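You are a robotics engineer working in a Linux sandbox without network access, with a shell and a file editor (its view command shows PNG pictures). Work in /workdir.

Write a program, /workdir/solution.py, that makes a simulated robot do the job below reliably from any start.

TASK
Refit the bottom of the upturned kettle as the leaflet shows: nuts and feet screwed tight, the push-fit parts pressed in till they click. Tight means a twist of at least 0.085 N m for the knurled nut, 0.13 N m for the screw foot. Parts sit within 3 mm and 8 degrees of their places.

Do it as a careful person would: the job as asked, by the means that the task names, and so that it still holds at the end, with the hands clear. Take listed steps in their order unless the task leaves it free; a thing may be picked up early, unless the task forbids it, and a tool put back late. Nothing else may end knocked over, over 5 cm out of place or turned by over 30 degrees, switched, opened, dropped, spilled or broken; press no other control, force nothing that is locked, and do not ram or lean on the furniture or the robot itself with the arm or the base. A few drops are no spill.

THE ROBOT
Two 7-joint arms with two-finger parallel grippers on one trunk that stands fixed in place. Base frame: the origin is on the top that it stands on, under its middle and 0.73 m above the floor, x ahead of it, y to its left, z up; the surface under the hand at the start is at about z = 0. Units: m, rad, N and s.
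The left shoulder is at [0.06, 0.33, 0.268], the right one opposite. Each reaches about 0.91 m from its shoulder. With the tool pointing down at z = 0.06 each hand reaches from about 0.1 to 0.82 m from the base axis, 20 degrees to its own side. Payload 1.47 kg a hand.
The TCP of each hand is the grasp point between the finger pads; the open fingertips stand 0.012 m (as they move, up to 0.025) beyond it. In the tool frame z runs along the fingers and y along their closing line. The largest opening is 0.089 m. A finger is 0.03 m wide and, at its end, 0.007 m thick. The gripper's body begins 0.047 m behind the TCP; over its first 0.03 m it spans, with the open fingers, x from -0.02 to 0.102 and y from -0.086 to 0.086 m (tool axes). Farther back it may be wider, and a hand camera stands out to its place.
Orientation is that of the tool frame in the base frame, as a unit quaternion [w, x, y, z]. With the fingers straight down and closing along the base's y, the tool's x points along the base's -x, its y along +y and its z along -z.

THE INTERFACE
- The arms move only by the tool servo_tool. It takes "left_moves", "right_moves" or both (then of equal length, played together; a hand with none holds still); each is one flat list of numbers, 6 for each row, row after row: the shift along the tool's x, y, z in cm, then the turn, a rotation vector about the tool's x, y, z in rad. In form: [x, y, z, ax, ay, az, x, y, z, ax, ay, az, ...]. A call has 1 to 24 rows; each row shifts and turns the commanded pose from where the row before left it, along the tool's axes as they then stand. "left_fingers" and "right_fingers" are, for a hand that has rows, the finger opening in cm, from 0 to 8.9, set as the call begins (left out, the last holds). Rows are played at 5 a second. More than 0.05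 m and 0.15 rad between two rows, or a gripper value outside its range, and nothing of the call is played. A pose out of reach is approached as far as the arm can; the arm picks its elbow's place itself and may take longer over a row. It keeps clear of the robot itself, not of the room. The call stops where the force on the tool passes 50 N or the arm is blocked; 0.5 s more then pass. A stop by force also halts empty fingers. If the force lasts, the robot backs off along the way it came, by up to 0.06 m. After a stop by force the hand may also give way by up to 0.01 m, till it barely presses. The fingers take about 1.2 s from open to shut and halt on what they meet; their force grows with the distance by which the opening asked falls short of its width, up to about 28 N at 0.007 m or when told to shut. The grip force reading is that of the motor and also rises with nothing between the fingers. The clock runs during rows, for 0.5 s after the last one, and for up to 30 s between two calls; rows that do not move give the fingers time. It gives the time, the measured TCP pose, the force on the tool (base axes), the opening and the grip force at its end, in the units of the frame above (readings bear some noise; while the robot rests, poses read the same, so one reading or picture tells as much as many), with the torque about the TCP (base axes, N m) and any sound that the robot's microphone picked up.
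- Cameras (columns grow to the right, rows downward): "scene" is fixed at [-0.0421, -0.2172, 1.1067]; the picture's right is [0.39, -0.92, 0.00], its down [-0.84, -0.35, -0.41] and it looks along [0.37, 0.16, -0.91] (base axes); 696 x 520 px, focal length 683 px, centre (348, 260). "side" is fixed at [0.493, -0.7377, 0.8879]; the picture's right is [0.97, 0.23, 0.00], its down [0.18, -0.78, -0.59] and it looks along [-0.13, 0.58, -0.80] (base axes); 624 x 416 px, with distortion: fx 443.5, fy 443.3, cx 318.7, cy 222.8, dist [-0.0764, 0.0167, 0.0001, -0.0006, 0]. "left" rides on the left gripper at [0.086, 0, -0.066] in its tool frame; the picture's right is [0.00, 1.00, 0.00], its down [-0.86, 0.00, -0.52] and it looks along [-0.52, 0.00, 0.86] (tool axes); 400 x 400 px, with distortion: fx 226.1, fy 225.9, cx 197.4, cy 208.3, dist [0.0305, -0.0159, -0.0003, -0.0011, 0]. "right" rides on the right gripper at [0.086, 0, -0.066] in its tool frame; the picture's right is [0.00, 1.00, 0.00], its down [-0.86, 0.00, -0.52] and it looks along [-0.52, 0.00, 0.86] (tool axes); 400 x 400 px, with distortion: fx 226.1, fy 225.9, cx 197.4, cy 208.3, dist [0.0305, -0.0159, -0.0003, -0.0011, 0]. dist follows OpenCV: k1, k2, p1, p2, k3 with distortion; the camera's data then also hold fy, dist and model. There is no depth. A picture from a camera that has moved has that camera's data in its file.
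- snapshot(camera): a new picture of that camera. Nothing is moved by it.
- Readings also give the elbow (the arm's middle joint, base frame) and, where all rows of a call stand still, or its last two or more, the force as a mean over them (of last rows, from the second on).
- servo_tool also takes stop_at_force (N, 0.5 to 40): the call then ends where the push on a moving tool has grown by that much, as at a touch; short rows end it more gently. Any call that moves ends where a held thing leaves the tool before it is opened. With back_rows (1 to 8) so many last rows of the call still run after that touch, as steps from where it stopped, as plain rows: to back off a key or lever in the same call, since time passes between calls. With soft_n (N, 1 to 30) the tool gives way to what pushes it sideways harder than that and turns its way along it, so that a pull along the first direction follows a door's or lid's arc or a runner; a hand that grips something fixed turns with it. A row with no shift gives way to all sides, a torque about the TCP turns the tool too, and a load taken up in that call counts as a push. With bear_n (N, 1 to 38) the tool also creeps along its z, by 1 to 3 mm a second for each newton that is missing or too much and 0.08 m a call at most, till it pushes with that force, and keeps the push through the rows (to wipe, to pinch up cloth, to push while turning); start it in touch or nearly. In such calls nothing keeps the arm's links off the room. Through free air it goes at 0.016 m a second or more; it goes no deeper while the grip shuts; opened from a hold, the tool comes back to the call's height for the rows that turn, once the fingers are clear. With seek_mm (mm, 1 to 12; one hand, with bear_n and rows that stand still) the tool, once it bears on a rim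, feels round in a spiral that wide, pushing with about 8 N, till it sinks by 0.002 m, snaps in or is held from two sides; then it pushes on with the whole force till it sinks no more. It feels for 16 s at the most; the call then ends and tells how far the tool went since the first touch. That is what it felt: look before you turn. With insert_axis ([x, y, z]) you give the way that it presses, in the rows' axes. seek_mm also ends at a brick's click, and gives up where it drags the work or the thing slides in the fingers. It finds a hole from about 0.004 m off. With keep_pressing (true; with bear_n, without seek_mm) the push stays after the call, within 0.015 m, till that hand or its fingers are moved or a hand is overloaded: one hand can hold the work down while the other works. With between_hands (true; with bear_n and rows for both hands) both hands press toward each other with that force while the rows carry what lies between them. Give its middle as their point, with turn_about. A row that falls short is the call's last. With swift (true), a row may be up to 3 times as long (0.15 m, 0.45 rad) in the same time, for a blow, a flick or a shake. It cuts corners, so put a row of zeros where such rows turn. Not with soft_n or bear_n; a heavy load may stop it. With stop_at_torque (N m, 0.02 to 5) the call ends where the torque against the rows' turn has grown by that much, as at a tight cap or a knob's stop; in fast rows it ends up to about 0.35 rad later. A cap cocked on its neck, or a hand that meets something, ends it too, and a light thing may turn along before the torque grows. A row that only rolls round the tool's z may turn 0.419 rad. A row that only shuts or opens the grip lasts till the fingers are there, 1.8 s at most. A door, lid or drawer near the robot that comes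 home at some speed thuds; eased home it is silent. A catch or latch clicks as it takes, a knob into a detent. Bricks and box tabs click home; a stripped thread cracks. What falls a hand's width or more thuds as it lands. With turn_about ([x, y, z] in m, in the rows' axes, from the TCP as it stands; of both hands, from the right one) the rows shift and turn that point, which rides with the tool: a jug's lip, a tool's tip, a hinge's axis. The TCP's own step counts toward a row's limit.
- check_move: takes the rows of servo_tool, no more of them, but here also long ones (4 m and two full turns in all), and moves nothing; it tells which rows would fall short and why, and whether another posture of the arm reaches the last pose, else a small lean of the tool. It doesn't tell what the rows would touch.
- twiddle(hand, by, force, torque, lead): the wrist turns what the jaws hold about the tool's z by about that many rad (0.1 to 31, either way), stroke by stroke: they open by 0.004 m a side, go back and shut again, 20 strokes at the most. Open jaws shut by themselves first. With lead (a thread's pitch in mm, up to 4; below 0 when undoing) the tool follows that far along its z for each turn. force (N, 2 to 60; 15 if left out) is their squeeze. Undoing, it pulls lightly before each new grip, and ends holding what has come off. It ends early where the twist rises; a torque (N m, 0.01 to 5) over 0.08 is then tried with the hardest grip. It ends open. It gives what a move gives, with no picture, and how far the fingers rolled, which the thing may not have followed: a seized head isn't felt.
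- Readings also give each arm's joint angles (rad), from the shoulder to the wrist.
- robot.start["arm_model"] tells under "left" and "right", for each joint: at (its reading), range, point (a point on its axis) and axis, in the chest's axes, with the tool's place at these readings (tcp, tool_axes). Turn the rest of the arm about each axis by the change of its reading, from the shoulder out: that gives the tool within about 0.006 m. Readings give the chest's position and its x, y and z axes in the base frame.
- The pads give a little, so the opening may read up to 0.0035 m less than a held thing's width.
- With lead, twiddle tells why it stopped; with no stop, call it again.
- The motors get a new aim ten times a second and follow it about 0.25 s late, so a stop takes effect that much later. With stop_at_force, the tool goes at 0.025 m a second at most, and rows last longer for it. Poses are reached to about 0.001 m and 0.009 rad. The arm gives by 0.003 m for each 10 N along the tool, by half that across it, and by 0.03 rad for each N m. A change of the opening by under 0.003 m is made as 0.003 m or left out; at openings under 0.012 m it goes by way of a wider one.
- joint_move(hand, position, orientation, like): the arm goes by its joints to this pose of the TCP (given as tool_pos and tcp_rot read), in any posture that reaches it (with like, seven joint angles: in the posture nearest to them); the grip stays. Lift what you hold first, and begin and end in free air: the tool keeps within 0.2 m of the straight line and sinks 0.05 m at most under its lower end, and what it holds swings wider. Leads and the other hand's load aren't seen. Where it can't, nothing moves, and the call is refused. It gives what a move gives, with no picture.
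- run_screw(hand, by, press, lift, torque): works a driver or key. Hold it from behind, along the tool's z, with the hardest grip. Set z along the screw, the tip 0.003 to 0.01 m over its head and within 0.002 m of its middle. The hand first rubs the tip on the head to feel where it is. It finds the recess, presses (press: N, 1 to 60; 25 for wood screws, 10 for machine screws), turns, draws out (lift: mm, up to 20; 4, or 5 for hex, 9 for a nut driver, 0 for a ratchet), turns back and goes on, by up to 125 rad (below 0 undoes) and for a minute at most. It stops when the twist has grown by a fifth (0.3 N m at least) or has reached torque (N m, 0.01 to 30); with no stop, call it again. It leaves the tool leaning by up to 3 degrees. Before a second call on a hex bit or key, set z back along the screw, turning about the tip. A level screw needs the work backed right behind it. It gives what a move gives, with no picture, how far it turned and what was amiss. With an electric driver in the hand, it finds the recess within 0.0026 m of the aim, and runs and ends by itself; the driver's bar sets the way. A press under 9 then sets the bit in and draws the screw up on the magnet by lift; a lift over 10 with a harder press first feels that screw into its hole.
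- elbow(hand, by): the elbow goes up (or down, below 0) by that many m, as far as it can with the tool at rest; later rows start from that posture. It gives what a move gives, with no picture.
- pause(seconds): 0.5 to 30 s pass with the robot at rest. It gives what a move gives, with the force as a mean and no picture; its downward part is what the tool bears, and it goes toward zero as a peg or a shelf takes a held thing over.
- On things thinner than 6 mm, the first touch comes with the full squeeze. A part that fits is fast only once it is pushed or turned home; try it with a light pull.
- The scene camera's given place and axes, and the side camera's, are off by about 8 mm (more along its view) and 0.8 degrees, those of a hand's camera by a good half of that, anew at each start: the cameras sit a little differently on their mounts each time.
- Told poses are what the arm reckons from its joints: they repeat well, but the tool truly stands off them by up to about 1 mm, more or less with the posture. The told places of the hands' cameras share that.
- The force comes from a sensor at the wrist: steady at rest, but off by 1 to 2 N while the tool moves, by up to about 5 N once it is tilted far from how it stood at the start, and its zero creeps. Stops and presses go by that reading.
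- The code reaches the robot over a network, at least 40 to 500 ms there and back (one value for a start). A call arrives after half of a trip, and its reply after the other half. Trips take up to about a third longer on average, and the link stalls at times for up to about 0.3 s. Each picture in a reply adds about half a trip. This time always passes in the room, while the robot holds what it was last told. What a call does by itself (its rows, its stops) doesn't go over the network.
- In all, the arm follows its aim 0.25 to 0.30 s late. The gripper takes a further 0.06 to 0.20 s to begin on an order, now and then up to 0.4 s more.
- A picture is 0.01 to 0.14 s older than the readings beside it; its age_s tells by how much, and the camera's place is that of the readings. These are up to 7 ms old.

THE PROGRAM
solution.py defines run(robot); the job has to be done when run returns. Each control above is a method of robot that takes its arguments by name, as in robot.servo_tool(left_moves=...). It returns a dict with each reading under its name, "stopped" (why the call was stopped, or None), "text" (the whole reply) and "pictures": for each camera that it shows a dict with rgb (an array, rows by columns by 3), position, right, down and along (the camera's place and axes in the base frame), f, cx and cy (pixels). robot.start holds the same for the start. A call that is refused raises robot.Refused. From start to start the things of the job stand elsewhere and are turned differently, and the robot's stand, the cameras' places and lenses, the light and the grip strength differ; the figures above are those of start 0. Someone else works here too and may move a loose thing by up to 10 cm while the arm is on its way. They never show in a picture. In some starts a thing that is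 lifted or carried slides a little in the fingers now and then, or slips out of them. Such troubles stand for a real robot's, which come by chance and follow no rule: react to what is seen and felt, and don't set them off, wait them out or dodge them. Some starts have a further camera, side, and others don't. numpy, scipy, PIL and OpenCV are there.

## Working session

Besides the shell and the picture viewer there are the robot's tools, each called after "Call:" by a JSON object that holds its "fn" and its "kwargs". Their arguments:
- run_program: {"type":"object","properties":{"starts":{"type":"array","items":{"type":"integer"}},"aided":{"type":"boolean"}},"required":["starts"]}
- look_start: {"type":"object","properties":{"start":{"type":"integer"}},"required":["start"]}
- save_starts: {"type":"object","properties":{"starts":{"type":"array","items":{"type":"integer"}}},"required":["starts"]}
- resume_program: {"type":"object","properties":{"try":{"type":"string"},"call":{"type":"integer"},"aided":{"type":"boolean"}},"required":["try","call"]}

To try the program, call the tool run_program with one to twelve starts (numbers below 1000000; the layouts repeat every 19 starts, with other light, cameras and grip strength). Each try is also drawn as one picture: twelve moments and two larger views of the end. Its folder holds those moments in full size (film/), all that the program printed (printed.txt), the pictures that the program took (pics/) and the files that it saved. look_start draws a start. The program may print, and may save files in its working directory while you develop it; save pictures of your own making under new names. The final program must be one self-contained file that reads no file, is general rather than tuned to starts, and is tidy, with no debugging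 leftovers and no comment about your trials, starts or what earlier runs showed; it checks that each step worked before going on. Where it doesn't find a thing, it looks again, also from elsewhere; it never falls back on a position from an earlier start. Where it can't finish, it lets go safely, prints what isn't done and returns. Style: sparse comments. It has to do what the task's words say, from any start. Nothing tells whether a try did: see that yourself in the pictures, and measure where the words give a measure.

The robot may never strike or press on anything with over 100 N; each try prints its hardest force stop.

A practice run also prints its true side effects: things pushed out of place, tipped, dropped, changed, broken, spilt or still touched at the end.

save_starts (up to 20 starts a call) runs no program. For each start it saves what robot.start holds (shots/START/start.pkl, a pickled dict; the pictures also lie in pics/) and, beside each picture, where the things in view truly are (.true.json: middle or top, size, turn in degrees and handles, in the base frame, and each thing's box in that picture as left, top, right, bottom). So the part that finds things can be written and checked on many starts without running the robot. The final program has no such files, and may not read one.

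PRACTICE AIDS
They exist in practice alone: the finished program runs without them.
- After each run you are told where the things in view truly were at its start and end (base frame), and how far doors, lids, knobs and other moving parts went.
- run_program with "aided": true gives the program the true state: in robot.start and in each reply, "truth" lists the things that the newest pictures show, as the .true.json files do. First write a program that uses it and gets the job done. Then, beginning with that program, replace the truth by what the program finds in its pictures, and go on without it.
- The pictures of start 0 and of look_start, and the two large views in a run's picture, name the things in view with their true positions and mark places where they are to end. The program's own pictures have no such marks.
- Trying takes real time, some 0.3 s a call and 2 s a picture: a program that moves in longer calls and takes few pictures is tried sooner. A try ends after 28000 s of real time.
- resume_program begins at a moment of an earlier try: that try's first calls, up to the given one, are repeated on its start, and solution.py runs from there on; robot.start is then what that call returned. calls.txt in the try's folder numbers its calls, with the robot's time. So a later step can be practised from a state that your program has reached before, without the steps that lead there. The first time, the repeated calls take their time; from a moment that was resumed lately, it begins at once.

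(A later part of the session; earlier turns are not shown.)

View /workdir/runs/085_start226/film.png

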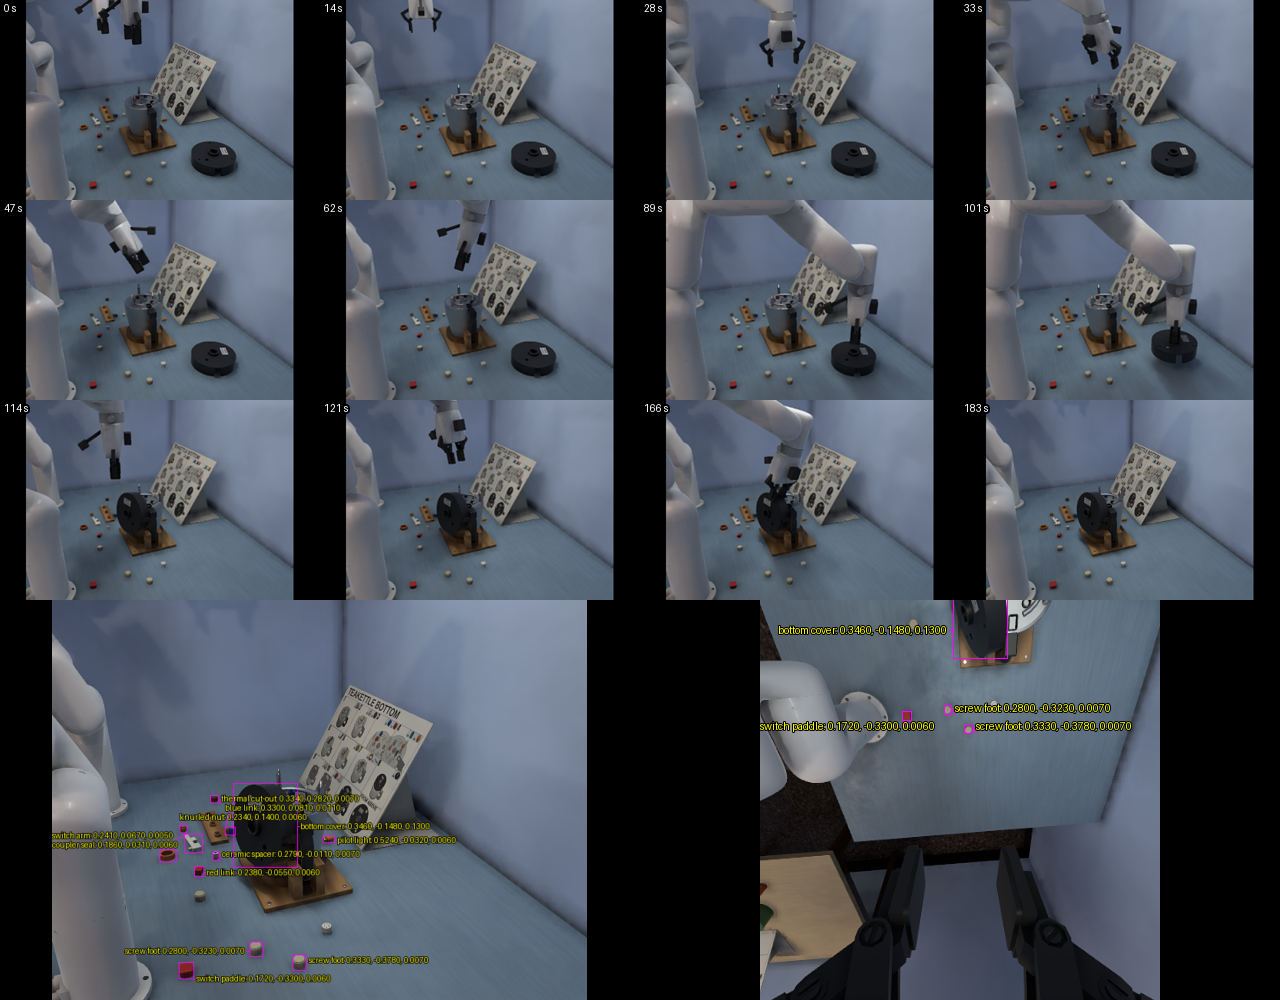

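```bash
cd /workdir && cat dev/src/j_job.py
```

```text
# ---------------------------------------------------------------- handling

class Handler(Planner):
    def gripping(self, arm):
        """Where the opening and the grip's force disagree, both are read again."""
        width, force = (0.013, 2.5) if arm.held.kind is SEAL else (max(arm.held.width - 0.004, MM), 8)
        for _ in range(6):
            if arm.opening <= width or self.reply[arm.name + "_gripper_force"] > force:
                return arm.opening > width
            self.call("pause", seconds=0.5)
        return False

    def check_hold(self, arm):
        if not self.gripping(arm):
            name, self.last_place = arm.held.kind.name, arm.pose[:3, 3]
            arm.hold(None)
            raise Trouble("the %s slipped out" % name)

    def take(self, step):
        """Ends with the step's part held upright from above."""
        thing, watcher, shifts, looks, hovers = None, None, 0, 0, 0
        for _ in range(24):
            self.stay = 1.5 * max(hovers, 1)
            if thing is None:
                thing, watcher = self.find(step.kind, self.last_place), None
            self.last_place, thing.shifts = thing.middle, shifts
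            unsure = thing.doubtful or not (thing.upright or thing.evidence or thing.expected)
            plan = None if unsure else self.plan_grasp(thing, step)
            looks = looks + 1 if plan is None and not unsure else looks
            if looks > 2:
                self.dismiss(thing)
                raise Trouble("no way to take the %s" % thing.kind.name)
            if plan is None:
                watcher = self.look_round(thing)
                thing = self.examine(watcher, thing)
                continue
            arm, grasp, self.plan = plan.arm, plan.tag, plan
            note("plan", step.kind.name, arm.name, "cost", round(plan.cost, 2), round(grasp.cost, 2), "lean", round(np.arccos(min(1, -plan.goal[2, 2])) / DEG), "final" if grasp.lay is None else grasp.lay[2, :3].round(1), (thing.middle / MM).round(1), thing.pose[2, :3].round(2))  # DEV
            if step.kind is COVER and grasp.lay is None and not self.measured_from(grasp.onward):
                self.measure_kettle(grasp.onward)
                watcher = None
            if abs(arm.opening - plan.opening) > 0.002:
                self.fingers(arm, plan.opening)
            if watcher is not arm or not self.stands_at(arm, plan.hover):
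                self.go(arm, plan.hover, plan.posture)
                thing, watcher, hovers = self.examine(arm, thing), arm, hovers + 1
                continue
            self.stay, hovers = 1.5, 0
            self.close_on(plan, thing)
            self.slide(arm, plan.hover)
            self.check_hold(arm)
            if grasp.lay is None:
                return arm
            if thing.open_above:
                arm = self.hand_over(arm, step)
            shifts += size(grasp.lay[2, :3] - thing.pose[2, :3]) < 0.1 and not thing.propped
            thing, watcher = self.put(arm, step, grasp.lay), None
        raise Trouble("the %s does not come right" % step.kind.name)

    def measured_from(self, plan):
        return self.gauge is not None and self.gauge[0] is plan.arm and size(turn_of(inv(self.gauge[1]) @ plan.goal)) < 0.6

    def measure_kettle(self, plan):
        """The cover hides the kettle, so the camera measures it beforehand from where the hand will come."""
        self.go(plan.arm, plan.hover, plan.posture)
        self.track_kettle(self.look(plan.arm))
        self.gauge = plan.arm, plan.goal

    def close_on(self, plan, thing):
        arm, grasp = plan.arm, plan.tag
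        self.slide(arm, moved(plan.goal, plan.way * 0.025))
        if self.slide(arm, plan.goal, step=0.005, stop_at_force=5)["stopped"] and apart(arm.pose, plan.goal) > 0.002:
            self.loose.remove(thing)
            raise Trouble("the fingers met something on the way to the %s" % thing.kind.name)
        self.settle(arm, plan.goal)
        self.fingers(arm, 0.02 if thing.kind is SEAL else 0)
        held = Thing(thing.kind, inv(arm.pose) @ thing.pose, 1)
        held.pose[1, 3], held.width = inv(grasp.pose)[1, 3], grasp.width
        note("pick", "width", round(arm.opening / MM, 1), "of", round(grasp.width / MM, 1), "off", ((inv(plan.goal) @ arm.pose)[:3, 3] / MM).round(2))  # DEV
        self.loose.remove(thing)
        arm.hold(held)
        under, over = (0.004, 0.004) if grasp.lay is not None else (0.0025, 0.0025) if thing.kind in LINK_KINDS else (0.002, 0.001)
        if not self.gripping(arm) or thing.kind is not SEAL and not -under < arm.opening - grasp.width < over:
            arm.hold(None)
            self.fingers(arm, plan.opening)
            self.slide(arm, plan.hover)
            self.scan(self.look(arm))
            raise Trouble("the fingers did not close on the %s" % thing.kind.name)
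        if thing.kind in LINK_KINDS and grasp.lay is None and (arm.opening > 0.013) != (grasp.width > 0.013):
            held.pose, held.width = held.pose @ at(yaw=np.pi / 2), 0.026 - grasp.width
        if grasp.lay is None:
            steps = grid(np.c_[arm.pose[:3, :2].T, np.zeros((2, 3))], (0.002, 0.00025), (0.0015, 0.00025))
            held.shown = inv(arm.pose) @ search([self.look(arm)], held.kind.body, arm.pose @ held.pose, steps)
        else:  # DEV
            self.look(arm)  # DEV

    def hand_over(self, giver, step):
        """Turns the cover's top towards the other hand, which takes it by its boss."""
        taker, grasp, back, opening = self.other(giver), next(fitting_grasps(step)), at(z=-0.07), 0.052
        choices = self.random.uniform((0.25, -0.2, 0.3, -0.5, 0, 0), (0.5, 0.2, 0.45, 0.5, 2 * np.pi, 2 * np.pi), (200, 6))
        places = np.array([at(*choice[:4]) @ spin(x=giver.side * np.pi / 2) @ at(yaw=choice[4]) for choice in choices])
        gives, takes = places @ inv(giver.held.pose), places @ np.array([at(yaw=yaw) for yaw in choices[:, 5]]) @ grasp.pose
        giving, costs = self.postures(giver, gives, follow=[gives @ back])
        taking, more = self.postures(taker, takes @ back, opening, [takes])
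        room = np.minimum(*[self.hand_gap(arm, poses @ back, opening) for arm, poses in ((giver, gives), (taker, takes))])
        costs += more - 100 * np.minimum(room, self.hand_gap(giver, gives, opening))
        best = costs.argmin()
        if not np.isfinite(costs[best]):
            raise Trouble("no room to turn the cover over")
        note("hand over", choices[best].round(2), round(costs[best], 2), giving[best].round(2), taking[best].round(2))  # DEV
        self.fingers(taker, opening)
        self.go(giver, gives[best], giving[best])
        self.check_hold(giver)
        self.travel(taker, takes[best] @ back, taking[best])
        views, body = [self.look(taker)], HOLLOW_COVER[:3]
        free = np.vstack([np.eye(6)[:3], np.c_[np.zeros((2, 3)), places[best, :3, :2].T]])
        pose, agree, _ = refine(views, body, search(views, body, places[best], grid(free, *[(0.008, 0.002)] * 3), every=2), free)
        note("shown", ((inv(places[best]) @ pose)[:3, 3] / MM).round(1), (turn_of(inv(places[best]) @ pose) / DEG).round(1), round(agree, 2))  # DEV
        cover = Thing(COVER, pose if agree > 0.45 else places[best], 1)
        goal = cover.pose @ inv(places[best]) @ takes[best]
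        self.loose.append(cover)
        self.close_on(Plan(0, taker, goal, goal @ back, None, opening, grasp), cover)
        self.fingers(giver, giver.held.width + 0.011)
        giver.hold(None)
        for arm in giver, taker:
            self.slide(arm, arm.pose @ back)
        self.check_hold(taker)
        return taker

    def put(self, arm, step, lay):
        """Sets the held part down on a bare place, turned as given."""
        for _ in range(4):
            plan = self.plan = self.plan_put(arm, step, lay)
            self.go(arm, plan.hover, plan.posture)
            self.check_hold(arm)
            self.scan(self.look(arm))
            placed = plan.tag
            if self.fine_gap(plan.goal[None], plan.opening)[0] > 0 and clearance([thing.solid for thing in self.loose], placed.filling()[None], 0.0)[0] > 0.005:
                break
        note("put", (placed.middle / MM).round(1), "drop", round((plan.goal @ arm.held.pose - placed.pose)[2, 3] / MM, 1), "lean", round(np.arccos(min(1, -plan.goal[2, 2])) / DEG), round(plan.cost, 2))  # DEV
        self.slide(arm, moved(plan.goal, UP * 0.012))
        self.settle(arm, moved(plan.goal, UP * 0.008))
        self.slide(arm, moved(plan.goal, -UP * 0.004), step=0.002, stop_at_force=2.5)
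        self.fingers(arm, plan.opening)
        arm.hold(None)
        self.slide(arm, plan.hover)
        placed.expected = True
        self.loose.append(placed)
        return placed


# ---------------------------------------------------------------- fitting

class Fitter(Handler):
    def __init__(self, robot):
        super().__init__(robot)
        self.last_place = self.gauge = self.plan = None
        self.zero = np.zeros(3)
        self.twists = []

    def height(self, arm, goal):
        return arm.pose[2, 3] - goal[2, 3]

    def inward(self, arm):
        way = (arm.base - arm.pose[:3, 3]) * (1, 1, 0)
        return way / size(way)

    def press(self, arm, most, done=lambda: False, stride=9):
        """Pushes straight down in steps, making up for the arm's sideways give."""
        start, leaned = arm.pose[:3, 3].copy(), (arm.force - self.zero)[2]
        for _ in range(16):
            force = arm.force - self.zero
            if done() or force[2] > most - 2:
                break
            more = min(stride, most - force[2])
            aside = self.inward(arm) * (force[2] + more - leaned) * 0.06 * MM + (force * 0.12 * MM + 0.3 * (start - arm.pose[:3, 3])) * (1, 1, 0)
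            leaned = force[2] + more
            self.nudge(arm, aside - UP * more * 0.4 * MM)

    def ease(self, arm):
        for _ in range(6):
            force = arm.force - self.zero
            if force[2] < 3:
                break
            self.nudge(arm, (UP * force[2] * 0.4 - self.inward(arm) * force[2] * 0.07 + force * (0.12, 0.12, 0)) * MM)

    def come_over(self, arm, pose):
        self.slide(arm, pose, rest=1)
        self.settle(arm, pose)
        self.call("pause", seconds=0.5)
        self.zero = arm.force

    def touch_down(self, arm, goal, force=4):
        self.slide(arm, moved(goal, -UP * 0.003), step=0.003, stop_at_force=force)

    def check_slide(self, arm, step, views):
        """Allows for how far the held part has slid along the pads since it was gripped."""
        held, slides = arm.held, np.arange(-6, 8.1, 0.25) * MM
        scores = [[edge_score([view], held.kind.body, view.tool @ at(z=z) @ held.shown) for z in slides] for view in views]
        slid = slides[np.prod(np.add(scores, 0.001) * (1 - 18 * np.abs(slides)), 0).argmax()]
        note("slid", round(slid / MM, 2), ((held.shown - held.pose)[:2, 3] / MM).round(2))  # DEV
        if held.kind is COVER:
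            free = np.vstack([np.eye(6)[:3], np.c_[np.zeros((2, 3)), arm.pose[:3, 1:3].T]])
            guess = arm.pose @ at(z=max(slid, 0)) @ held.shown @ at(*COVER.middle)
            pose, agree, _ = refine(views, centred(COVER), guess, free, reaches=(2, 1.5, 1.5, 1.2))
            note("in hand", ((pose - guess)[:3, 3] @ arm.pose[:3, :3] / MM).round(2), (turn_of(pose @ inv(guess)) @ arm.pose[:3, :3] / DEG).round(1), round(agree, 2))  # DEV
            held.pose = inv(arm.pose) @ (pose if agree > 0.4 else guess) @ at(*-COVER.middle)
        elif slid > 0.0014:
            held.pose = at(z=slid - 0.0006) @ held.pose
        if abs(slid) > 0.003 and step.finish in ("lay", "screw"):
            raise Trouble("the %s has slid in the fingers" % step.kind.name)

    def seat_plan(self, arm, step, held):
        plans = self.seat_plans([arm], step, Grasp(inv(held.pose), held.width))
        if not plans:
            raise Trouble("no way to the seat of the %s" % step.kind.name)
        return min(plans, key=lambda plan: plan.cost)

    def insert(self, arm, step):
        held = arm.held
        plan = self.seat_plan(arm, step, held)
        seat, self.plan = inv(self.kettle) @ plan.goal @ held.pose, plan
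        self.go(arm, plan.hover, plan.posture)
        self.check_hold(arm)
        views = [self.look(arm)]
        if step.kind is not COVER:
            self.track_kettle(views[0])
            self.slide(arm, moved(self.kettle @ seat @ inv(held.pose), UP * (step.meets + 0.012)))
            views.append(self.look(arm))
            self.track_kettle(views[1], 0.002)
            self.check_hold(arm)
        self.check_slide(arm, step, views)
        goal = self.kettle @ seat @ inv(held.pose)
        self.clicks = 0
        self.come_over(arm, moved(goal, UP * (step.meets + 0.004)))
        self.check_hold(arm)
        note("over", ((arm.pose - goal)[:3, 3] / MM).round(2))  # DEV
        self.enter(arm, step, goal)
        getattr(self, step.finish)(arm, step, goal)
        self.slide(arm, moved(arm.pose, UP * (plan.hover[2, 3] - arm.pose[2, 3])))

    def enter(self, arm, step, goal):
        """Lowers the part till it stops, and feels for its guide where it stops too high."""
        limit = (step.meets + step.sinks) / 2 if step.finish != "work_on" else step.meets - 0.002
        self.touch_down(arm, goal, 1.5 if step.kind is SEAL else 4)
        note("down", ((arm.pose - goal)[:3, 3] / MM).round(2), "limit", round(limit / MM, 1))  # DEV
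        if step.kind is SEAL:
            return
        for reach, most in (0, 10), (2, 16), (3, 19), (4, 19):
            if reach:
                self.ease(arm)
                self.play(arm, np.zeros((3, 6)), bear_n=6, seek_mm=reach)
                note("SEEK", ((arm.pose - goal)[:3, 3] / MM).round(2), str(self.reply["stopped"])[28:70])  # DEV
                self.check_hold(arm)
            if step.kind in SNUG and self.height(arm, goal) < step.meets + 0.001:
                self.twist_down(arm, goal, limit, range(7, most + 1, 3))
            elif not reach:
                self.press(arm, 5, lambda: self.height(arm, goal) < limit)
            if size((arm.pose - goal)[:2, 3]) > 0.0065 or step.pitch and self.height(arm, goal) < step.sinks - 0.003:
                break
            if self.height(arm, goal) < limit or self.clicks:
                return
            if reach and step.finish == "click":  # it may be in its socket, hanging low in the fingers
                self.press(arm, 31, lambda: self.clicks)
                note("forced", self.clicks, ((arm.pose - goal)[:3, 3] / MM).round(2))  # DEV
                break
        if not self.clicks and self.draws_off(arm, step.meets):
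            raise Trouble("the %s does not go onto its seat" % step.kind.name)

    def wiggle(self, arm, down, turn=0.1):
        self.play(arm, [(0, 0, 25 * down, 0, 0, way * turn) for way in (1, -1, -1, 1)])

    def twist_down(self, arm, goal, height, forces, turn=0.1):
        """Works a snug round part down to a height."""
< truncated lines 277-416 >
...dge_score([view], body, T, coupler))
        fits = [refine([view], body, pose, free[[0, 1, 3, 4]], coupler, reaches=(2, 1.5, 1.5, 1.2)) for pose in poses[:10]]
        pose, agree, _ = max(fits, key=lambda fit: fit[1] + edge_score([view], body, fit[0], coupler))
        note("seal lean", round(np.arccos(pose[2, 2]) / DEG), round(agree, 2))  # DEV
        return pose if agree > 0.55 else guesses[0]

    def level_seal(self, arm, step, perch):
        """A push would wedge a seal that leans far. The coupler keeps it round, so it is gripped and turned level."""
        axis = perch[:3, 2]
        yaws = np.arctan2(axis[1], axis[0]) - heading(self.kettle) + np.array([75, 90, 105, -75, -90, -105]) * DEG
        level = self.reach_top(arm, step, 0.039, yaws, step.meets - SEAL.extent[2])
        middle = carry(self.kettle @ step.seat, UP * (step.meets + SEAL.middle[2] - 0.002))
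        grip = frame(perch[:3, 3], np.cross(UP, axis) / size(axis[:2]) * np.arccos(axis[2])) @ at(*-middle) @ level
        self.come_over(arm, moved(level, UP * 0.03))
        self.come_over(arm, moved(grip, axis * 0.016))
        self.slide(arm, grip, step=0.003, stop_at_force=5)
        self.fingers(arm, 0.022)
        note("gripped", round(arm.opening / MM, 1), (arm.force - self.zero).round(1), arm.torque)  # DEV
        self.slide(arm, level @ inv(grip) @ arm.pose, turn=0.05, rest=1)
        note("levelled", ((arm.pose - level)[:3, 3] / MM).round(2), round(arm.opening / MM, 1), (arm.force - self.zero).round(1), arm.torque)  # DEV
        self.wiggle(arm, 0.0005, 0.2)
        self.fingers(arm, 0.038)

    def rubber(self, view):
        """Evidence whose votes are for the seal's colour over the kettle; the fitted parts may hide it or look like it."""
        evidence = Evidence(view, ~view.shadow(view.screens, 2))
        parts, pilot = (view.shadow([(self.kettle @ step.seat, step.kind.pinches[0][0]) for step in self.fitted if step.kind in kinds])
                        for kinds in (KINDS, [PILOT]))
        shows = (evidence.votes["rubber"] > 0.06) & view.shadow([(self.kettle, shape(disc(147, -12, 35)))])
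        evidence.votes["rubber"] = np.float32(np.where(shows, 1 - 0.9 * pilot, 0.7 * parts - 1) * evidence.clear)
        return evidence

    def check_seal(self, view, step):
        """Tells whether a ring shows round the coupler. If not, the hand looks round, and fetches a seal that has fallen off."""
        seat = self.kettle @ step.seat
        seal = Thing(SEAL, moved(seat, UP * step.meets), 1)
        seal.evidence = [self.rubber(view)]
        for height in np.arange(0.008, step.meets + 0.008, 0.002):
            ring = carry(seat, np.c_[0.0135 * np.cos(ROUND), 0.0135 * np.sin(ROUND), np.full(len(ROUND), height)])
            ring = ring[view.sees(ring, [(seat, COUPLER)])]
            if (sample(seal.evidence[0].votes["rubber"], view.project(ring)) > 0).sum() > 0.62 * len(ring):
                return True
        for _ in range(3):
            view = self.look(self.look_round(seal))
            self.track_kettle(view)
            seal.evidence.append(self.rubber(view))
        seal.pose, self.last_place = self.fallen_seal(seal.evidence), seal.middle
        note("fallen", seal.pose is not None and ((seal.middle / MM).round(1), seal.pose[:3, 2].round(2)))  # DEV
        if seal.pose is not None:
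            if size((seal.middle - seat[:3, 3])[:2]) < 0.009:
                return False
            self.fetch_seal(view.arm, seal)
        raise Trouble("the seal fell off the coupler")

    def fallen_seal(self, evidences):
        """The pose on the kettle that best covers the seal's colour in all the pictures, if there is one."""
        cells = carry(self.kettle, np.mgrid[-64:65:4, -64:65:4, 4:50:4].reshape(3, -1).T * MM)
        near = np.min([sample(cv2.GaussianBlur(np.maximum(one.votes["rubber"], 0), (0, 0), 12), one.view.project(cells)) for one in evidences], 0)
        if near.max() < 0.15:
            return None
        poses = np.array([at(*cells[near.argmax()], yaw) @ spin(x=tilt) for yaw in ROUND for tilt in ROUND[:7]])
        for spread in 0.75 ** np.arange(10):
            votes = [[one.rate(SEAL, *stamp)[0, 0] for stamp in one.stamps(SEAL, poses @ at(*-SEAL.middle))] for one in evidences]
            best = poses[np.argsort(-np.sum(votes, 0))[:8]]
            poses = np.vstack([best] + [stepped(pose, self.random.normal(0, spread, (20, 6)) * np.repeat((0.004, 0.25), 3)) for pose in best])
        x, y, z = best[0, :3, 2] * np.sign(best[0, 2, 2])
        return at(*best[0, :3, 3], np.arctan2(x, -y)) @ spin(x=np.arccos(min(z, 1))) @ at(*-SEAL.middle)

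    def fetch_seal(self, arm, seal):
        grasps = [grasp for grasp in ring_grasps(seal.pose) if self.fine_gap((seal.pose @ grasp.pose)[None], grasp.width - 0.003)[0] > MM]
        plan = self.best_grasp(seal, grasps, [arm])
        if plan is None:
            raise Lost("the seal has fallen where the fingers do not fit")
        note("fetch", plan.tag.width, "lean", round(np.arccos(min(1, -plan.goal[2, 2])) / DEG), round(plan.cost, 2), round(plan.tag.cost, 2))  # DEV
        self.fingers(arm, plan.opening)
        self.go(arm, plan.hover, plan.posture)
        self.come_over(arm, moved(plan.goal, plan.way * 0.025))
        self.slide(arm, plan.goal, step=0.005, stop_at_force=4)
        self.fingers(arm, plan.tag.width - 0.01)
        held = Thing(SEAL, inv(arm.pose) @ seal.pose, 1)
        held.width = plan.tag.width
        arm.hold(held)
        note("fetched", ((arm.pose - plan.goal)[:3, 3] / MM).round(1), round(arm.opening / MM, 1), self.reply[arm.name + "_gripper_force"])  # DEV
        if not self.draws_off(arm, 0.005):
            self.let_go(arm)
            raise Lost("the seal is wedged beside the coupler")
        self.slide(arm, plan.hover)

    def over_seal(self, arm, step, opening):
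        goal = self.reach_top(arm, step, opening)
        return goal if self.check_seal(arm.last_view, step) else self.reach_top(arm, step, opening)

    def push_seal(self, arm, step):
        """Presses the seal level and flush with the coupler's top, then down from both sides."""
        left, flush = step.meets, step.meets - SEAL.extent[2]
        for count, opening in enumerate((0.0245, 0.026, 0.0245, 0.027, 0.0255, 0.0245, 0.026)):
            goal = self.over_seal(arm, step, opening)
            if left > flush - 0.004:
                for _ in range(3 if left > flush + 0.0025 else 0):
                    perch = self.perch(arm.last_view, step)
                    if perch[2, 2] > np.cos(16.5 * DEG):
                        break
                    self.level_seal(arm, step, perch)
                    goal = self.over_seal(arm, step, opening)
                self.fingers(arm, 0.014)
                self.push_top(arm, goal, step.meets, 0)
                self.twist_down(arm, goal, flush + 0.001, (4, 5, 6, 7, 8, 10, 13, 16, 20, 24)[:6 + count], 0.35)
                self.ease(arm)
                left = self.height(arm, goal)
                note("flat", round(left / MM, 1))  # DEV
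                if left > flush + 0.0025:
                    continue
                self.slide(arm, moved(goal, UP * (left + 0.005)))
                self.fingers(arm, opening)
            left = self.push_top(arm, goal, left, 26, lambda: arm.opening < opening - 0.002)
            self.fingers(arm, 0.037)
            if left < -0.006:
                raise Trouble("the seal is not on the coupler")
            if left < (0.0015 if count else 0.0007):
                return
        raise Lost("the seal does not go down")

    def free_arc(self, arm, axis, opening):
        """The widest range of turns of the tool about its present one that touches nothing."""
        turns = np.arange(-66, 67) * 5 * DEG
        poses = np.array([axis @ at(yaw=turn) for turn in turns])
        joint = arm.q[6] - arm.side * turns
        free = (self.fine_gap(poses, opening) > 1.2 * MM) & (joint > arm.low[6] + 0.2) & (joint < arm.high[6] - 0.2)
        Q = np.c_[np.tile(arm.q[:6], (len(turns), 1)), joint]
        free &= self.gaps(arm, Q, opening)[0] > 0.004
        free[66] = True
        arcs = ndimage.label(free)[0]
        return turns[arcs == arcs[66]][[0, -1]]

    def screw(self, arm, step, goal):
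        """Turns stroke by stroke, and at the end in small steps till the twist is there."""
        self.press(arm, 6)
        self.ease(arm)
        opening = arm.held.width + 0.006
        axis = moved(goal, (arm.pose - goal)[:3, 3] * (0.5, 0.5, 0))
        first, last = self.free_arc(arm, axis, opening)
        if last - first < 0.25:
            self.take_back(arm, step, "has no room to be turned")
        note("arc", round(first / DEG), round(last / DEG), "height", round(self.height(arm, goal) / MM, 2))  # DEV
        height, angle, turned, idle, slowly = step.sinks, 0.0, 0.0, [arm.torque[2]], False

        def turn_to(end, most, fingers=None, lead=0.0, **options):
            count = int(np.ceil(abs(end - angle) / most))
            row = (0, 0, 100 * lead * (end - angle) / count / 2 / np.pi, 0, 0, (end - angle) / count)
            self.play(arm, [np.zeros(6)] * (fingers is not None) + [row] * count, fingers, **options)
            middle = (angle + end) / 2
            return middle + wrap(turn_of(inv(axis) @ arm.pose)[2] - middle)

        while turned < 2 * np.pi * (step.sinks / step.pitch + 4):
            shut = None
            if angle > last - 0.15:
                angle = turn_to(first, 0.4, opening)
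                self.settle(arm, moved(axis, UP * height) @ at(yaw=first))
                idle.append(arm.torque[2])
                if slowly:
                    self.fingers(arm, 0)
                else:
                    shut = 0
            before = angle
            if slowly:
                angle = turn_to(angle + 0.1, 0.4, shut)
            else:
                angle = turn_to(last, 0.4, shut, step.pitch, stop_at_torque=0.1)
            turned += angle - before
            height = max(height - step.pitch * (angle - before) / 2 / np.pi, 0)
            twist = arm.torque[2] - np.median(idle[-8:])
            note("stroke", slowly, round(turned / 2 / np.pi, 2), "twist", round(twist, 3), "w", round(arm.opening / MM, 1), (arm.force - self.zero).round(1), bool(self.reply["stopped"]))  # DEV
            self.check_hold(arm)
            if twist > step.twist:
                if height < 1.5 * step.pitch:
                    break
                last = angle - 0.3
                if last < first + 0.4:
                    self.let_go(arm)
                    raise Lost("the %s jams before it is down" % step.kind.name)
            slowly = twist > 0.035 or (not slowly and bool(self.reply["stopped"]))
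        else:
            self.take_back(arm, step, "does not get tight")
        self.twists.append("%s %.2f" % (step.kind.name, twist))
        self.play(arm, (0, 0, 0, 0, 0, -0.02))
        self.let_go(arm)

    def fetch_cover(self, step):
        """Lifts a cover that has fallen onto the kettle off again, and lays it on the table."""
        cover, by_boss = self.caught_cover(), boss_grasps(step)
        if cover is None:
            return
        self.loose.append(cover)
        plan = self.plan = self.best_grasp(cover, [*by_boss, *rim_grasps()], self.arms)
        if plan is None:
            raise Lost("the cover has fallen where the fingers do not fit")
        arm = plan.arm
        note("fetch", arm.name, plan.tag in by_boss, round(plan.cost, 2), plan.goal[:3, 2].round(2), plan.posture.round(2))  # DEV
        self.fingers(arm, plan.opening)
        self.go(arm, plan.hover, plan.posture)
        self.come_over(arm, plan.hover)
        self.close_on(plan, cover)
        if not self.draws_off(arm, 0.03):
            self.let_go(arm)
            raise Lost("the cover is wedged on the kettle")
        self.slide(arm, moved(arm.pose, UP * 0.06))
        self.check_hold(arm)
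        self.put(arm if plan.tag in by_boss else self.hand_over(arm, step), step, UPRIGHT)

    def recover(self):
        """Lifts the hands clear and sets down what they hold."""
        for arm in self.arms:
            if not arm.held and arm.opening < 0.004:
                self.fingers(arm, 0.012)
            for _ in range(8):
                if self.hand_gap(arm, arm.pose[None], arm.opening)[0] > 0.011:
                    break
                self.slide(arm, moved(arm.pose, UP * 0.02 if arm.pose[2, 2] < -0.95 else -0.02 * arm.pose[:3, 2]))
            if arm.held:
                self.check_hold(arm)
                up = (arm.pose @ arm.held.pose)[2, :3] - 0.3 * arm.held.pose[2, :3]
                lay = spin(*turn_of(max((T for T, _ in arm.held.kind.rests), key=lambda T: T[2, :3] @ up)))
                placed = self.put(arm, STEPS[len(self.fitted)], lay)
                placed.expected, placed.doubtful = False, placed.kind is not COVER

    def fit(self, step):
        self.last_place, self.sought, self.tried, self.refuted = None, None, [], []
        for _ in range(6):
            try:
                self.plan = None
                self.recover()
                note("STEP", step.kind.name)  # DEV
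                if step.kind is COVER and self.last_place is not None and size((self.last_place - self.kettle[:3, 3])[:2]) < 0.2:
                    self.fetch_cover(step)
                arm = self.take(step)
                self.insert(arm, step)
                self.fitted.append(step)
                self.track_kettle(self.look(arm))
                return
            except Lost:
                raise
            except Trouble as trouble:
                note("TROUBLE", trouble)  # DEV
                print("Setback:", trouble)
                if step in self.fitted:
                    return
                reason = trouble
                self.upset |= {step.kind} & STUBBY
                self.tried += [self.plan] * (self.plan is not None)
        raise reason

    def complete(self):
        wanted = [step.kind for step in STEPS] + [HOLDER]
        return all(sum(thing.trust > 0.22 for thing in self.known(kind)) >= wanted.count(kind) for kind in wanted)

    def work(self):
        for view in self.get_bearings():
            self.scan(view)
        self.survey(self.complete)
        for step in STEPS:
            self.fit(step)


def run(robot):
    fitter = Fitter(robot)
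    watch(fitter)  # DEV
    faults = Trouble, robot.Refused, ArithmeticError, LookupError, ValueError
    try:
        fitter.work()
    except faults as trouble:
        print("Stopped:", trouble)
    try:
        fitter.recover()
        for arm in fitter.arms:
            fitter.park(arm)
    except faults as trouble:
        print("While clearing the hands:", trouble)
    left = [step.kind.name for step in STEPS if step not in fitter.fitted]
    print("Tightened to (N m):", ", ".join(fitter.twists) or "nothing")
    print("Not done: " + ", ".join(left) if left else "All parts are fitted.")
    report(fitter)  # DEV
```

```bash
cd /workdir && sed -n 275,345p dev/src/j_job.py; cat dev/src/c_move.py | sed -n 1,217p
```

```text
    def twist_down(self, arm, goal, height, forces, turn=0.1):
        """Works a snug round part down to a height."""
        for most in forces:
            if self.height(arm, goal) < height or self.clicks:
                return
            self.press(arm, most)
            note("work", most, ((arm.pose - goal)[:3, 3] / MM).round(2), (arm.force - self.zero).round(1))  # DEV
            if self.height(arm, goal) > height and not self.clicks:
                self.wiggle(arm, 0.0007, turn)

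    def let_go(self, arm, play=0.006):
        self.ease(arm)
        self.fingers(arm, arm.held.width + play)
        arm.hold(None)

    def draws_off(self, arm, height):
        """Draws the held part off its guide. The kettle is light, so a part that sticks is set back instead."""
        self.ease(arm)
        low = arm.pose
        for rise in np.arange(0.004, height + 0.01, 0.005):
            self.slide(arm, moved(low, UP * rise), step=0.002, rest=3)
            note("draw", round(rise / MM), (arm.force - self.zero).round(1))  # DEV
            if (arm.force - self.zero)[2] < -2:
                self.slide(arm, low, step=0.002)
                return False
        return True

    def take_back(self, arm, step, fault):
        if self.draws_off(arm, step.meets):
            raise Trouble("the %s %s" % (step.kind.name, fault))
        self.let_go(arm)
        raise Lost("the %s %s, and sticks" % (step.kind.name, fault))

    def regrip(self, arm, step, held, height):
        """Takes hold again of a part that stands so high over its seat; returns the tool's pose at the seat."""
        self.slide(arm, moved(arm.pose, UP * 0.03))
        self.fingers(arm, held.width + 0.007)
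        plan = self.seat_plan(arm, step, held)
        self.go(arm, plan.hover, plan.posture)
        grip = moved(plan.goal, UP * max(height, 0))
        if self.slide(arm, grip, step=0.005, stop_at_force=5)["stopped"] and apart(arm.pose, grip) > 0.002:
            raise Lost("the %s stands askew" % step.kind.name)
        self.come_over(arm, grip)
        self.fingers(arm, 0)
        arm.hold(held)
        self.check_hold(arm)
        return plan.goal

    def lay(self, arm, step, goal):
        """A part that seems too high and sticks may only hang low in the fingers, so its top is felt."""
        self.press(arm, 7)
        note("laid", ((arm.pose - goal)[:3, 3] / MM).round(2), self.clicks)  # DEV
        held, high = arm.held, self.height(arm, goal) > 0.002
        if high and self.draws_off(arm, step.meets):
            raise Trouble("the %s stays too high" % step.kind.name)
        self.let_go(arm)
        if high:
            left = self.push_top(arm, self.reach_top(arm, step, 0.007 * (step.kind is SPACER)), step.meets, 8)
            if left > 0.0015:
                self.regrip(arm, step, held, left)
                self.take_back(arm, step, "stays too high")

    def work_on(self, arm, step, goal):
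        """The pipe may catch on the heater beside it, and is then tried further inward.
        Under a harder push the pads may slide, so its top is felt afterwards."""
        held, inward = arm.held, (self.kettle - goal)[:3, 3] * (1, 1, 0)
        for _ in range(3):
            for shift, most in (0, 9), (0.7, 12), (1.2, 15), (1.6, 18):
                if shift:
                    self.ease(arm)
                    self.wiggle(arm, -0.002)


# ---------------------------------------------------------------- moving

TABLE = (at(), shape(slab(4000, 4000, -100, 0)))
CAMERA_STAND = [
    (at(), shape(disc(104, 0, 48), disc(70, 0, 80), slab(170, 60, 72, 108, x=-2))),
    (frame((-0.005, 0, 0.09), (0, -17 * DEG, 0)), shape(slab(60, 50, 0, 900)))]
TRAVEL_GAP = 14 * MM


class Body:
    """The two arms, and what they have to keep clear of."""

    def __init__(self, robot):
        self.robot = robot
        self.arms = [Arm(name, robot.start) for name in ("left", "right")]
        self.room = list(CAMERA_STAND)
        self.random = np.random.default_rng(1)
        self.clicks = self.knocks = 0
        self.read(robot.start)

    def read(self, reply):
        self.reply = reply
        self.clicks += "snap" in str(reply.get("heard"))
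        for arm in self.arms:
            w, x, y, z = reply[arm.name + "_tcp_rot"]
            arm.pose = at(*reply[arm.name + "_tool_pos"])
            arm.pose[:3, :3] = Rotation.from_quat([x, y, z, w]).as_matrix()
            arm.q = np.array(reply[arm.name + "_joint angles"])
            arm.opening = float(np.clip(reply[arm.name + "_gripper_width"], 0, 0.0889))
            arm.force = np.array(reply[arm.name + "_ft_force"])
            arm.torque = np.array(reply[arm.name + "_torque"])

    def call(self, control, **arguments):
        self.read(getattr(self.robot, control)(**arguments))
        called(self, control, arguments)  # DEV
        return self.reply

    def other(self, arm):
        return self.arms[arm is self.arms[0]]

    def solids(self):
        return [TABLE]

    def hand_gap(self, arm, poses, opening):
        balls = np.vstack([finger_balls(opening, fine=False), palm_balls(opening), arm.load])
        return clearance(self.room + self.solids(), carry(poses, balls[:, :3]), balls[:, 3])

    def gaps(self, arm, Q, opening=None, now=False):
        """Clearance of the links and of the hand with its load; the other arm is as now, or parked."""
        opening = arm.opening if opening is None else opening
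        chain = arm.chain(Q)
        links = arm.link_centres(chain)
        balls = np.vstack([finger_balls(opening, fine=False), palm_balls(opening), arm.load[::4]])
        tools = chain[:, 7] @ arm.rest
        hand = carry(tools, balls[:, :3])
        wary = arm.radii + (0.012 + 0.008 * self.knocks) * np.isin(LINKS[:, 0], (3, 4, 5))
        link_gap = np.minimum(clearance(self.room, links[:, 5:], wary[5:]), clearance(self.solids(), links[:, 5:], arm.radii[5:]))

        other = self.other(arm)
        chain = other.chain(np.array([other.q if now or other.parking is None else other.parking]))
        theirs = np.vstack([other.link_centres(chain)[0], carry(chain[0, 7] @ other.rest, [(0, 0, -0.09), (0, 0, -0.03), *other.load[:, :3]])])
        their_radii = np.r_[other.radii, 0.115, 0.09, other.load[:, 3] + 0.01]
        mine = np.concatenate([links, hand], 1)
        radii = np.r_[arm.radii, balls[:, 3]]
        across = size(mine[:, 5:, None] - theirs) - radii[5:, None] - their_radii
        own = size(mine[:, 18:, None] - mine[:, None, :8]) - radii[18:, None] - radii[:8]
        wrist = size(hand[:, :, None] - links[:, None, 14:20]) - balls[:, 3, None] - arm.radii[14:20]
        link_gap = np.minimum(link_gap, np.minimum(across.min((1, 2)) - 0.005, own.min((1, 2)) + 0.005))
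        return np.minimum(link_gap, wrist.min((1, 2)) + 0.02), self.hand_gap(arm, tools, opening)

    def postures(self, arm, goals, opening=None, follow=None):
        """For each tool pose the best posture and its cost; follow holds poses to go on to from there."""
        seeds = [arm.seeds(T) for T in goals]
        owner = np.repeat(np.arange(len(goals)), [len(s) for s in seeds])
        Q, good = arm.solve(np.array(goals)[owner], np.vstack(seeds))
        Q, owner = Q[good], owner[good]
        best, costs = np.zeros((len(goals), 7)), np.full(len(goals), np.inf)
        if not len(Q):
            return best, costs
        cost = self.strain(arm, Q, opening)
        for poses in follow or []:
            onward, good = arm.solve(np.array(poses)[owner], Q, 5)
            good &= np.abs(onward - Q).max(1) < 0.7
            cost = np.where(good, np.maximum(cost, self.strain(arm, onward, opening)), np.inf)
        cost = cost + 0.12 * size((Q - arm.q) * (1, 1, 1, 1, 1, 1, 0.5))
        for i in np.argsort(-cost):
            best[owner[i]], costs[owner[i]] = Q[i], cost[i]
        return best, costs

    def strain(self, arm, Q, opening):
        gap = np.concatenate([self.gaps(arm, Q[i:i + 100], opening)[0] for i in range(0, len(Q), 100)])
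        cost = (0.15 * Q[:, 2] ** 2 + 0.12 * Q[:, 4] ** 2 + 3 * np.maximum(np.abs(Q[:, 4]) - 2, 0) + 60 * np.maximum(0.05 - gap, 0)
                + 8 * np.maximum(0.35 - arm.slack(Q), 0) + 3 * np.maximum(0.8 - Q[:, 3], 0)
                + 4 * np.maximum(0.35 - np.abs(Q[:, 5]), 0) + 2.5 * np.maximum(np.abs(Q[:, 0] + Q[:, 2] - 0.25) - 1, 0))
        return np.where(gap > 0.016, cost, np.inf)

    def route(self, arm, goal, wide=0):
        """Postures to pass on the way to a goal posture: the shortest way through a small road map."""
        ends = np.array([arm.q, goal])
        poses, seeds = [], []
        for q, T in zip(ends, arm.tool(ends)):
            aside = self.random.normal(0, 0.02, (4, 3))
            for step in [UP * rise for rise in (0.04, 0.1, 0.18, 0.27)] + [*(aside + UP * 0.06), -0.04 * T[:3, 2], -0.1 * T[:3, 2]]:
                poses.append(moved(T, step))
                seeds.append(q)
        for share in np.linspace(0, 1, 36):
            q = arm.q + (goal - arm.q) * share + self.random.normal(0, 0.25, 7)
            inward = self.random.uniform(-0.2, 1.3) if self.random.random() < 0.5 else q[0] + q[2]
            bearing, reach = -arm.side * inward, self.random.uniform(0.26, 0.5)
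            place = arm.base + (reach * np.cos(bearing), reach * np.sin(bearing), self.random.uniform(0.28, 0.42))
            poses.append(at(*place) @ DOWN)
            seeds.append((inward - q[2], -0.3, q[2], 2.2, 0, 1.2, 0))
        Q, good = arm.solve(np.array(poses), seeds)
        Q[-36:, 6] = np.linspace(arm.q[6], goal[6], 36)
        Q = Q[good]
        wrists = Q[self.random.integers(len(Q), size=wide)]
        wrists[:, 4:] = arm.q[4:] + (goal - arm.q)[4:] * self.random.random((wide, 3))
        Q = np.vstack([Q, wrists])
        nodes = np.vstack([ends, Q[np.minimum(*self.gaps(arm, Q, now=True)) > TRAVEL_GAP]])
        length = np.abs(nodes[:, None] - nodes).max(-1) + 0.3 * size(nodes[:, None] - nodes) + 0.7
        checked = set()
        while True:
            total, before = csgraph.dijkstra(length, indices=0, return_predecessors=True)
            if not np.isfinite(total[1]):
                return nodes[:0]
            way = [1]
            while way[0]:
                way.insert(0, before[way[0]])
            for leg in zip(way, way[1:]):
                if leg not in checked and not self.passable(arm, *nodes[list(leg)]):
                    length[leg] = np.inf
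                    break
                checked.add(leg)
            else:
                return nodes[way[1:]]

    def passable(self, arm, q0, q1):
        share = np.linspace(0, 1, int(np.abs((q1 - q0) * (1, 1, 1, 1, 0.6, 0.6, 0.3)).max() / 0.035) + 4)[:, None]
        Q = q0 + (q1 - q0) * share
        path = arm.tool(Q)[:, :3, 3]
        lower = min(path[[0, -1], 2])
        if size(path - path[0] - (path[-1] - path[0]) * share).max() > 0.15 or path[:, 2].min() < lower - np.clip(lower - 0.15, 0.006, 0.035):
            return False
        gap = np.minimum(*self.gaps(arm, Q, now=True))
        from_ends = np.minimum(gap[0] + 0.15 * size(path - path[0]), gap[-1] + 0.15 * size(path - path[-1]))
        return bool((gap > np.minimum(TRAVEL_GAP + 0.006, from_ends - 0.003)).all())

    def travel(self, arm, goal, posture=None):
        if posture is None:
            (posture,), (cost,) = self.postures(arm, [goal])
            if not np.isfinite(cost):
                raise Trouble("out of reach of the %s arm" % arm.name)
        for wide in 0, 0, 30, 60, 90, 120:
            way = self.route(arm, posture, wide)
            for q, T in zip(way, [*arm.tool(way)[:-1], goal]):
                if not self.swing(arm, q, T) or np.abs(arm.q - q).max() > 0.2:
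                    break
            if apart(arm.pose, goal) < 0.005 and size(turn_of(inv(arm.pose) @ goal)) < 0.05:
                return
        raise Trouble("no free way for the %s arm" % arm.name)

    def swing(self, arm, q, pose, halvings=3):
        """A joint move. With a load it tilts the tool by the shortest way, so only short legs keep to the planned path."""
        def in_halves():
            middle = (arm.q + q) / 2
            return halvings and self.swing(arm, middle, arm.tool(middle[None])[0], halvings - 1) and self.swing(arm, q, pose, halvings - 1)

        if halvings and arm.held and arm.sway(q) > 0.09:
            return in_halves()
        x, y, z, w = Rotation.from_matrix(pose[:3, :3]).as_quat().tolist()
        try:
            reply = self.call("joint_move", hand=arm.name, position=pose[:3, 3].tolist(), orientation=[w, x, y, z], like=q.tolist())
        except self.robot.Refused:
            note("REFUSED", halvings, round(arm.sway(q), 2))  # DEV
            return in_halves()
        if reply["stopped"]:
            self.knocks += 2 if "force" in reply["stopped"] else "blocked" in reply["stopped"]
            raise (Lost if self.knocks > 3 else Trouble)(reply["stopped"])
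        return True

    def slide(self, arm, goal, opening=None, step=0.02, turn=0.12, rest=0, **options):
        """A straight move of the tool from where it is."""
        change = inv(arm.pose) @ goal
        twist = turn_of(change)
        count = int(np.clip(np.ceil(max(size(change[:3, 3]) / step, size(twist) / turn)), 1, 24 - rest))
        rows = [np.r_[100 * change[:3, 3] / count @ spin(*twist * i / count)[:3, :3], twist / count] for i in range(count)]
        return self.play(arm, rows + [np.zeros(6)] * rest, opening, **options)

    def play(self, arm, rows, opening=None, **options):
        options[arm.name + "_moves"] = np.ravel(rows).astype(float).tolist()
        if opening is not None:
            options[arm.name + "_fingers"] = float(np.clip(100 * opening, 0, 8.9))
        return self.call("servo_tool", **options)

    def nudge(self, arm, by):
        return self.play(arm, np.r_[100 * by @ arm.pose[:3, :3], 0, 0, 0])

    def fingers(self, arm, opening):
        return self.play(arm, np.zeros(6), opening)

    def settle(self, arm, goal):
        for _ in range(3):
            if apart(arm.pose, goal) < 0.45 * MM and size(turn_of(inv(arm.pose) @ goal)) < 0.012:
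                break
            self.slide(arm, goal, rest=1)

    def plan_parking(self):
        Q = np.array([(inward, -0.45, 0, 1.35, 0, 2.2, 0) for inward in (0, 0.15, 0.3, 0.5)])
        for arm in self.arms:
            arm.parking = Q[np.argmax(np.minimum(np.minimum(*self.gaps(arm, Q)), 0.04))]

    def park(self, arm):
        if np.abs(arm.q - arm.parking)[:6].max() > 0.2:
            q = np.r_[arm.parking[:6], np.clip(arm.q[6], -1.5, 1.5)]
            self.travel(arm, arm.tool(q[None])[0], q)
```

```bash
cd /workdir && sed -n 1,131p dev/src/a_geo.py | grep -n "^def \|^[A-Z]" ; grep -n "KETTLE" dev/src/d_parts.py; cat dev/res.py; cat dev/b.sh; cat dev/final.sh; tail -5 runs/084_start225/printed.txt; sed -n '1020,1034p' runs/084_start225/calls.txt | cut -c1-220
```

```text
3:Poses are 4x4 matrices in metres; shapes are written in millimetres.
14:MM = 0.001
15:DEG = np.pi / 180
16:UP = np.array([0.0, 0.0, 1.0])
29:def frame(place=(0, 0, 0), turn=(0, 0, 0)):
36:def at(x=0.0, y=0.0, z=0.0, yaw=0.0):
40:def spin(x=0.0, y=0.0, z=0.0):
44:def inv(T):
51:def carry(T, points):
55:def moved(T, by):
61:def turn_of(T):
65:def heading(T, axis=0):
69:def wrap(angle, period=2 * np.pi):
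73:def size(v):
77:def apart(A, B):
81:DOWN = spin(y=np.pi)
84:def disc(d, z0, z1, x=0, y=0, cut=0):
88:def slab(a, b, z0, z1, x=0, y=0, r=0.3, cut=0):
92:def shape(*prisms):
99:def depth(body, points):
115:def bounds(body):
121:def clearance(solids, centres, radii, far=0.06):
9:KETTLE_TOP = 0.1547
14:KETTLE = shape(
22:KETTLE_BULK = shape(disc(144, -155, -12), slab(48, 24, -140, 0, x=88),
24:KETTLE_HULL = np.vstack([KETTLE_BULK, shape(disc(147, -12, 45), slab(36, 24, 0, 30, x=84))])
"""res.py RUN n 'body of work(self)' : builds solution.py to resume from picture n of a run."""
import sys,pickle,base64,zlib,glob,re
run,n,body=sys.argv[1],int(sys.argv[2]),sys.argv[3]
p=pickle.load(open(f'/workdir/runs/{run}/v{n:03d}.pkl','rb'))
blob=base64.b64encode(zlib.compress(pickle.dumps((p['scene'],p['hand'],p['state'],pickle.load(open(f'/workdir/runs/{run}/model.pkl','rb')))))).decode()
src=''.join(open(f).read() for f in sorted(glob.glob('/workdir/dev/src/*.py')))+open('/workdir/dev/x_keep.py').read()
src+=f'''
import base64
SC, HAND, STATE, MODEL = pickle.loads(zlib.decompress(base64.b64decode("{blob}")))
KN = {{k.name: k for k in KINDS + [COVER]}}
_run = run
def run(robot):
    class R:
        Refused = robot.Refused
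        start = {{**STATE, **robot.start, 'arm_model': MODEL}}
        def __getattr__(self, name): return getattr(robot, name)
    _run(R())
def work(self):
    b, sc = self, SC
    b.kettle, b.leaflet, b.walls, b.room, b.bare = sc['kettle'], sc['leaflet'], sc['walls'], sc['room'], sc['bare']
    b.fitted = STEPS[:sc['fitted']]; b.loose = [Thing(KN[k], T, t) for k, T, t in sc['loose']]
    for a, q in zip(b.arms, sc['parking']): a.lens = sc['lens'][a.name]; a.parking = q
    arm = b.arms[HAND == 'right']; step = STEPS[min(sc['fitted'], 17)]
    if sc['held']: t = Thing(KN[sc['held'][0]], sc['held'][1], 1); t.width = sc['held'][2]; t.shown = t.pose; arm.hold(t)
    self.look(self.other(arm)); self.look(arm)
'''+''.join('    '+l+'\n' for l in body.split('\n'))+'Fitter.work = work\n'
open('/workdir/solution.py','w').write(src);compile(src,'s','exec')
print([l for l in open(f'/workdir/runs/{run}/log.txt') if f'[v{n:03d}' in l])
#!/bin/bash
cd /workdir/dev; ./build.sh src/*.py x_keep.py "$@"
#!/bin/bash
cd /workdir/dev; ./build.sh src/*.py; sed -i '/# DEV/d' ../solution.py; python3 -m py_compile ../solution.py; wc -l ../solution.py
Setback: stopped (right hand): the held thing left the tool; the commanded pose is now the measured one
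Setback: the bottom cover slipped out
Stopped: no bottom cover is to be seen
Tightened to (N m): knurled nut 0.17, knurled nut 0.21
Not done: bottom cover, screw foot, screw foot, screw foot, switch paddle, vent cap
1020 1549.5 s servo_tool
1021 1550.5 s servo_tool
1022 1551.8 s servo_tool
1023 1553.0 s pause
1024 1553.1 s snapshot
1025 1554.5 s servo_tool
1026 1556.7 s joint_move
1027 1558.7 s joint_move
1028 1560.0 s servo_tool
1029 1565.7 s joint_move
1030 1566.9 s pause
1031 1567.0 s snapshot
1032 1573.6 s joint_move
1033 1574.7 s pause
1034 1574.9 s snapshot
```

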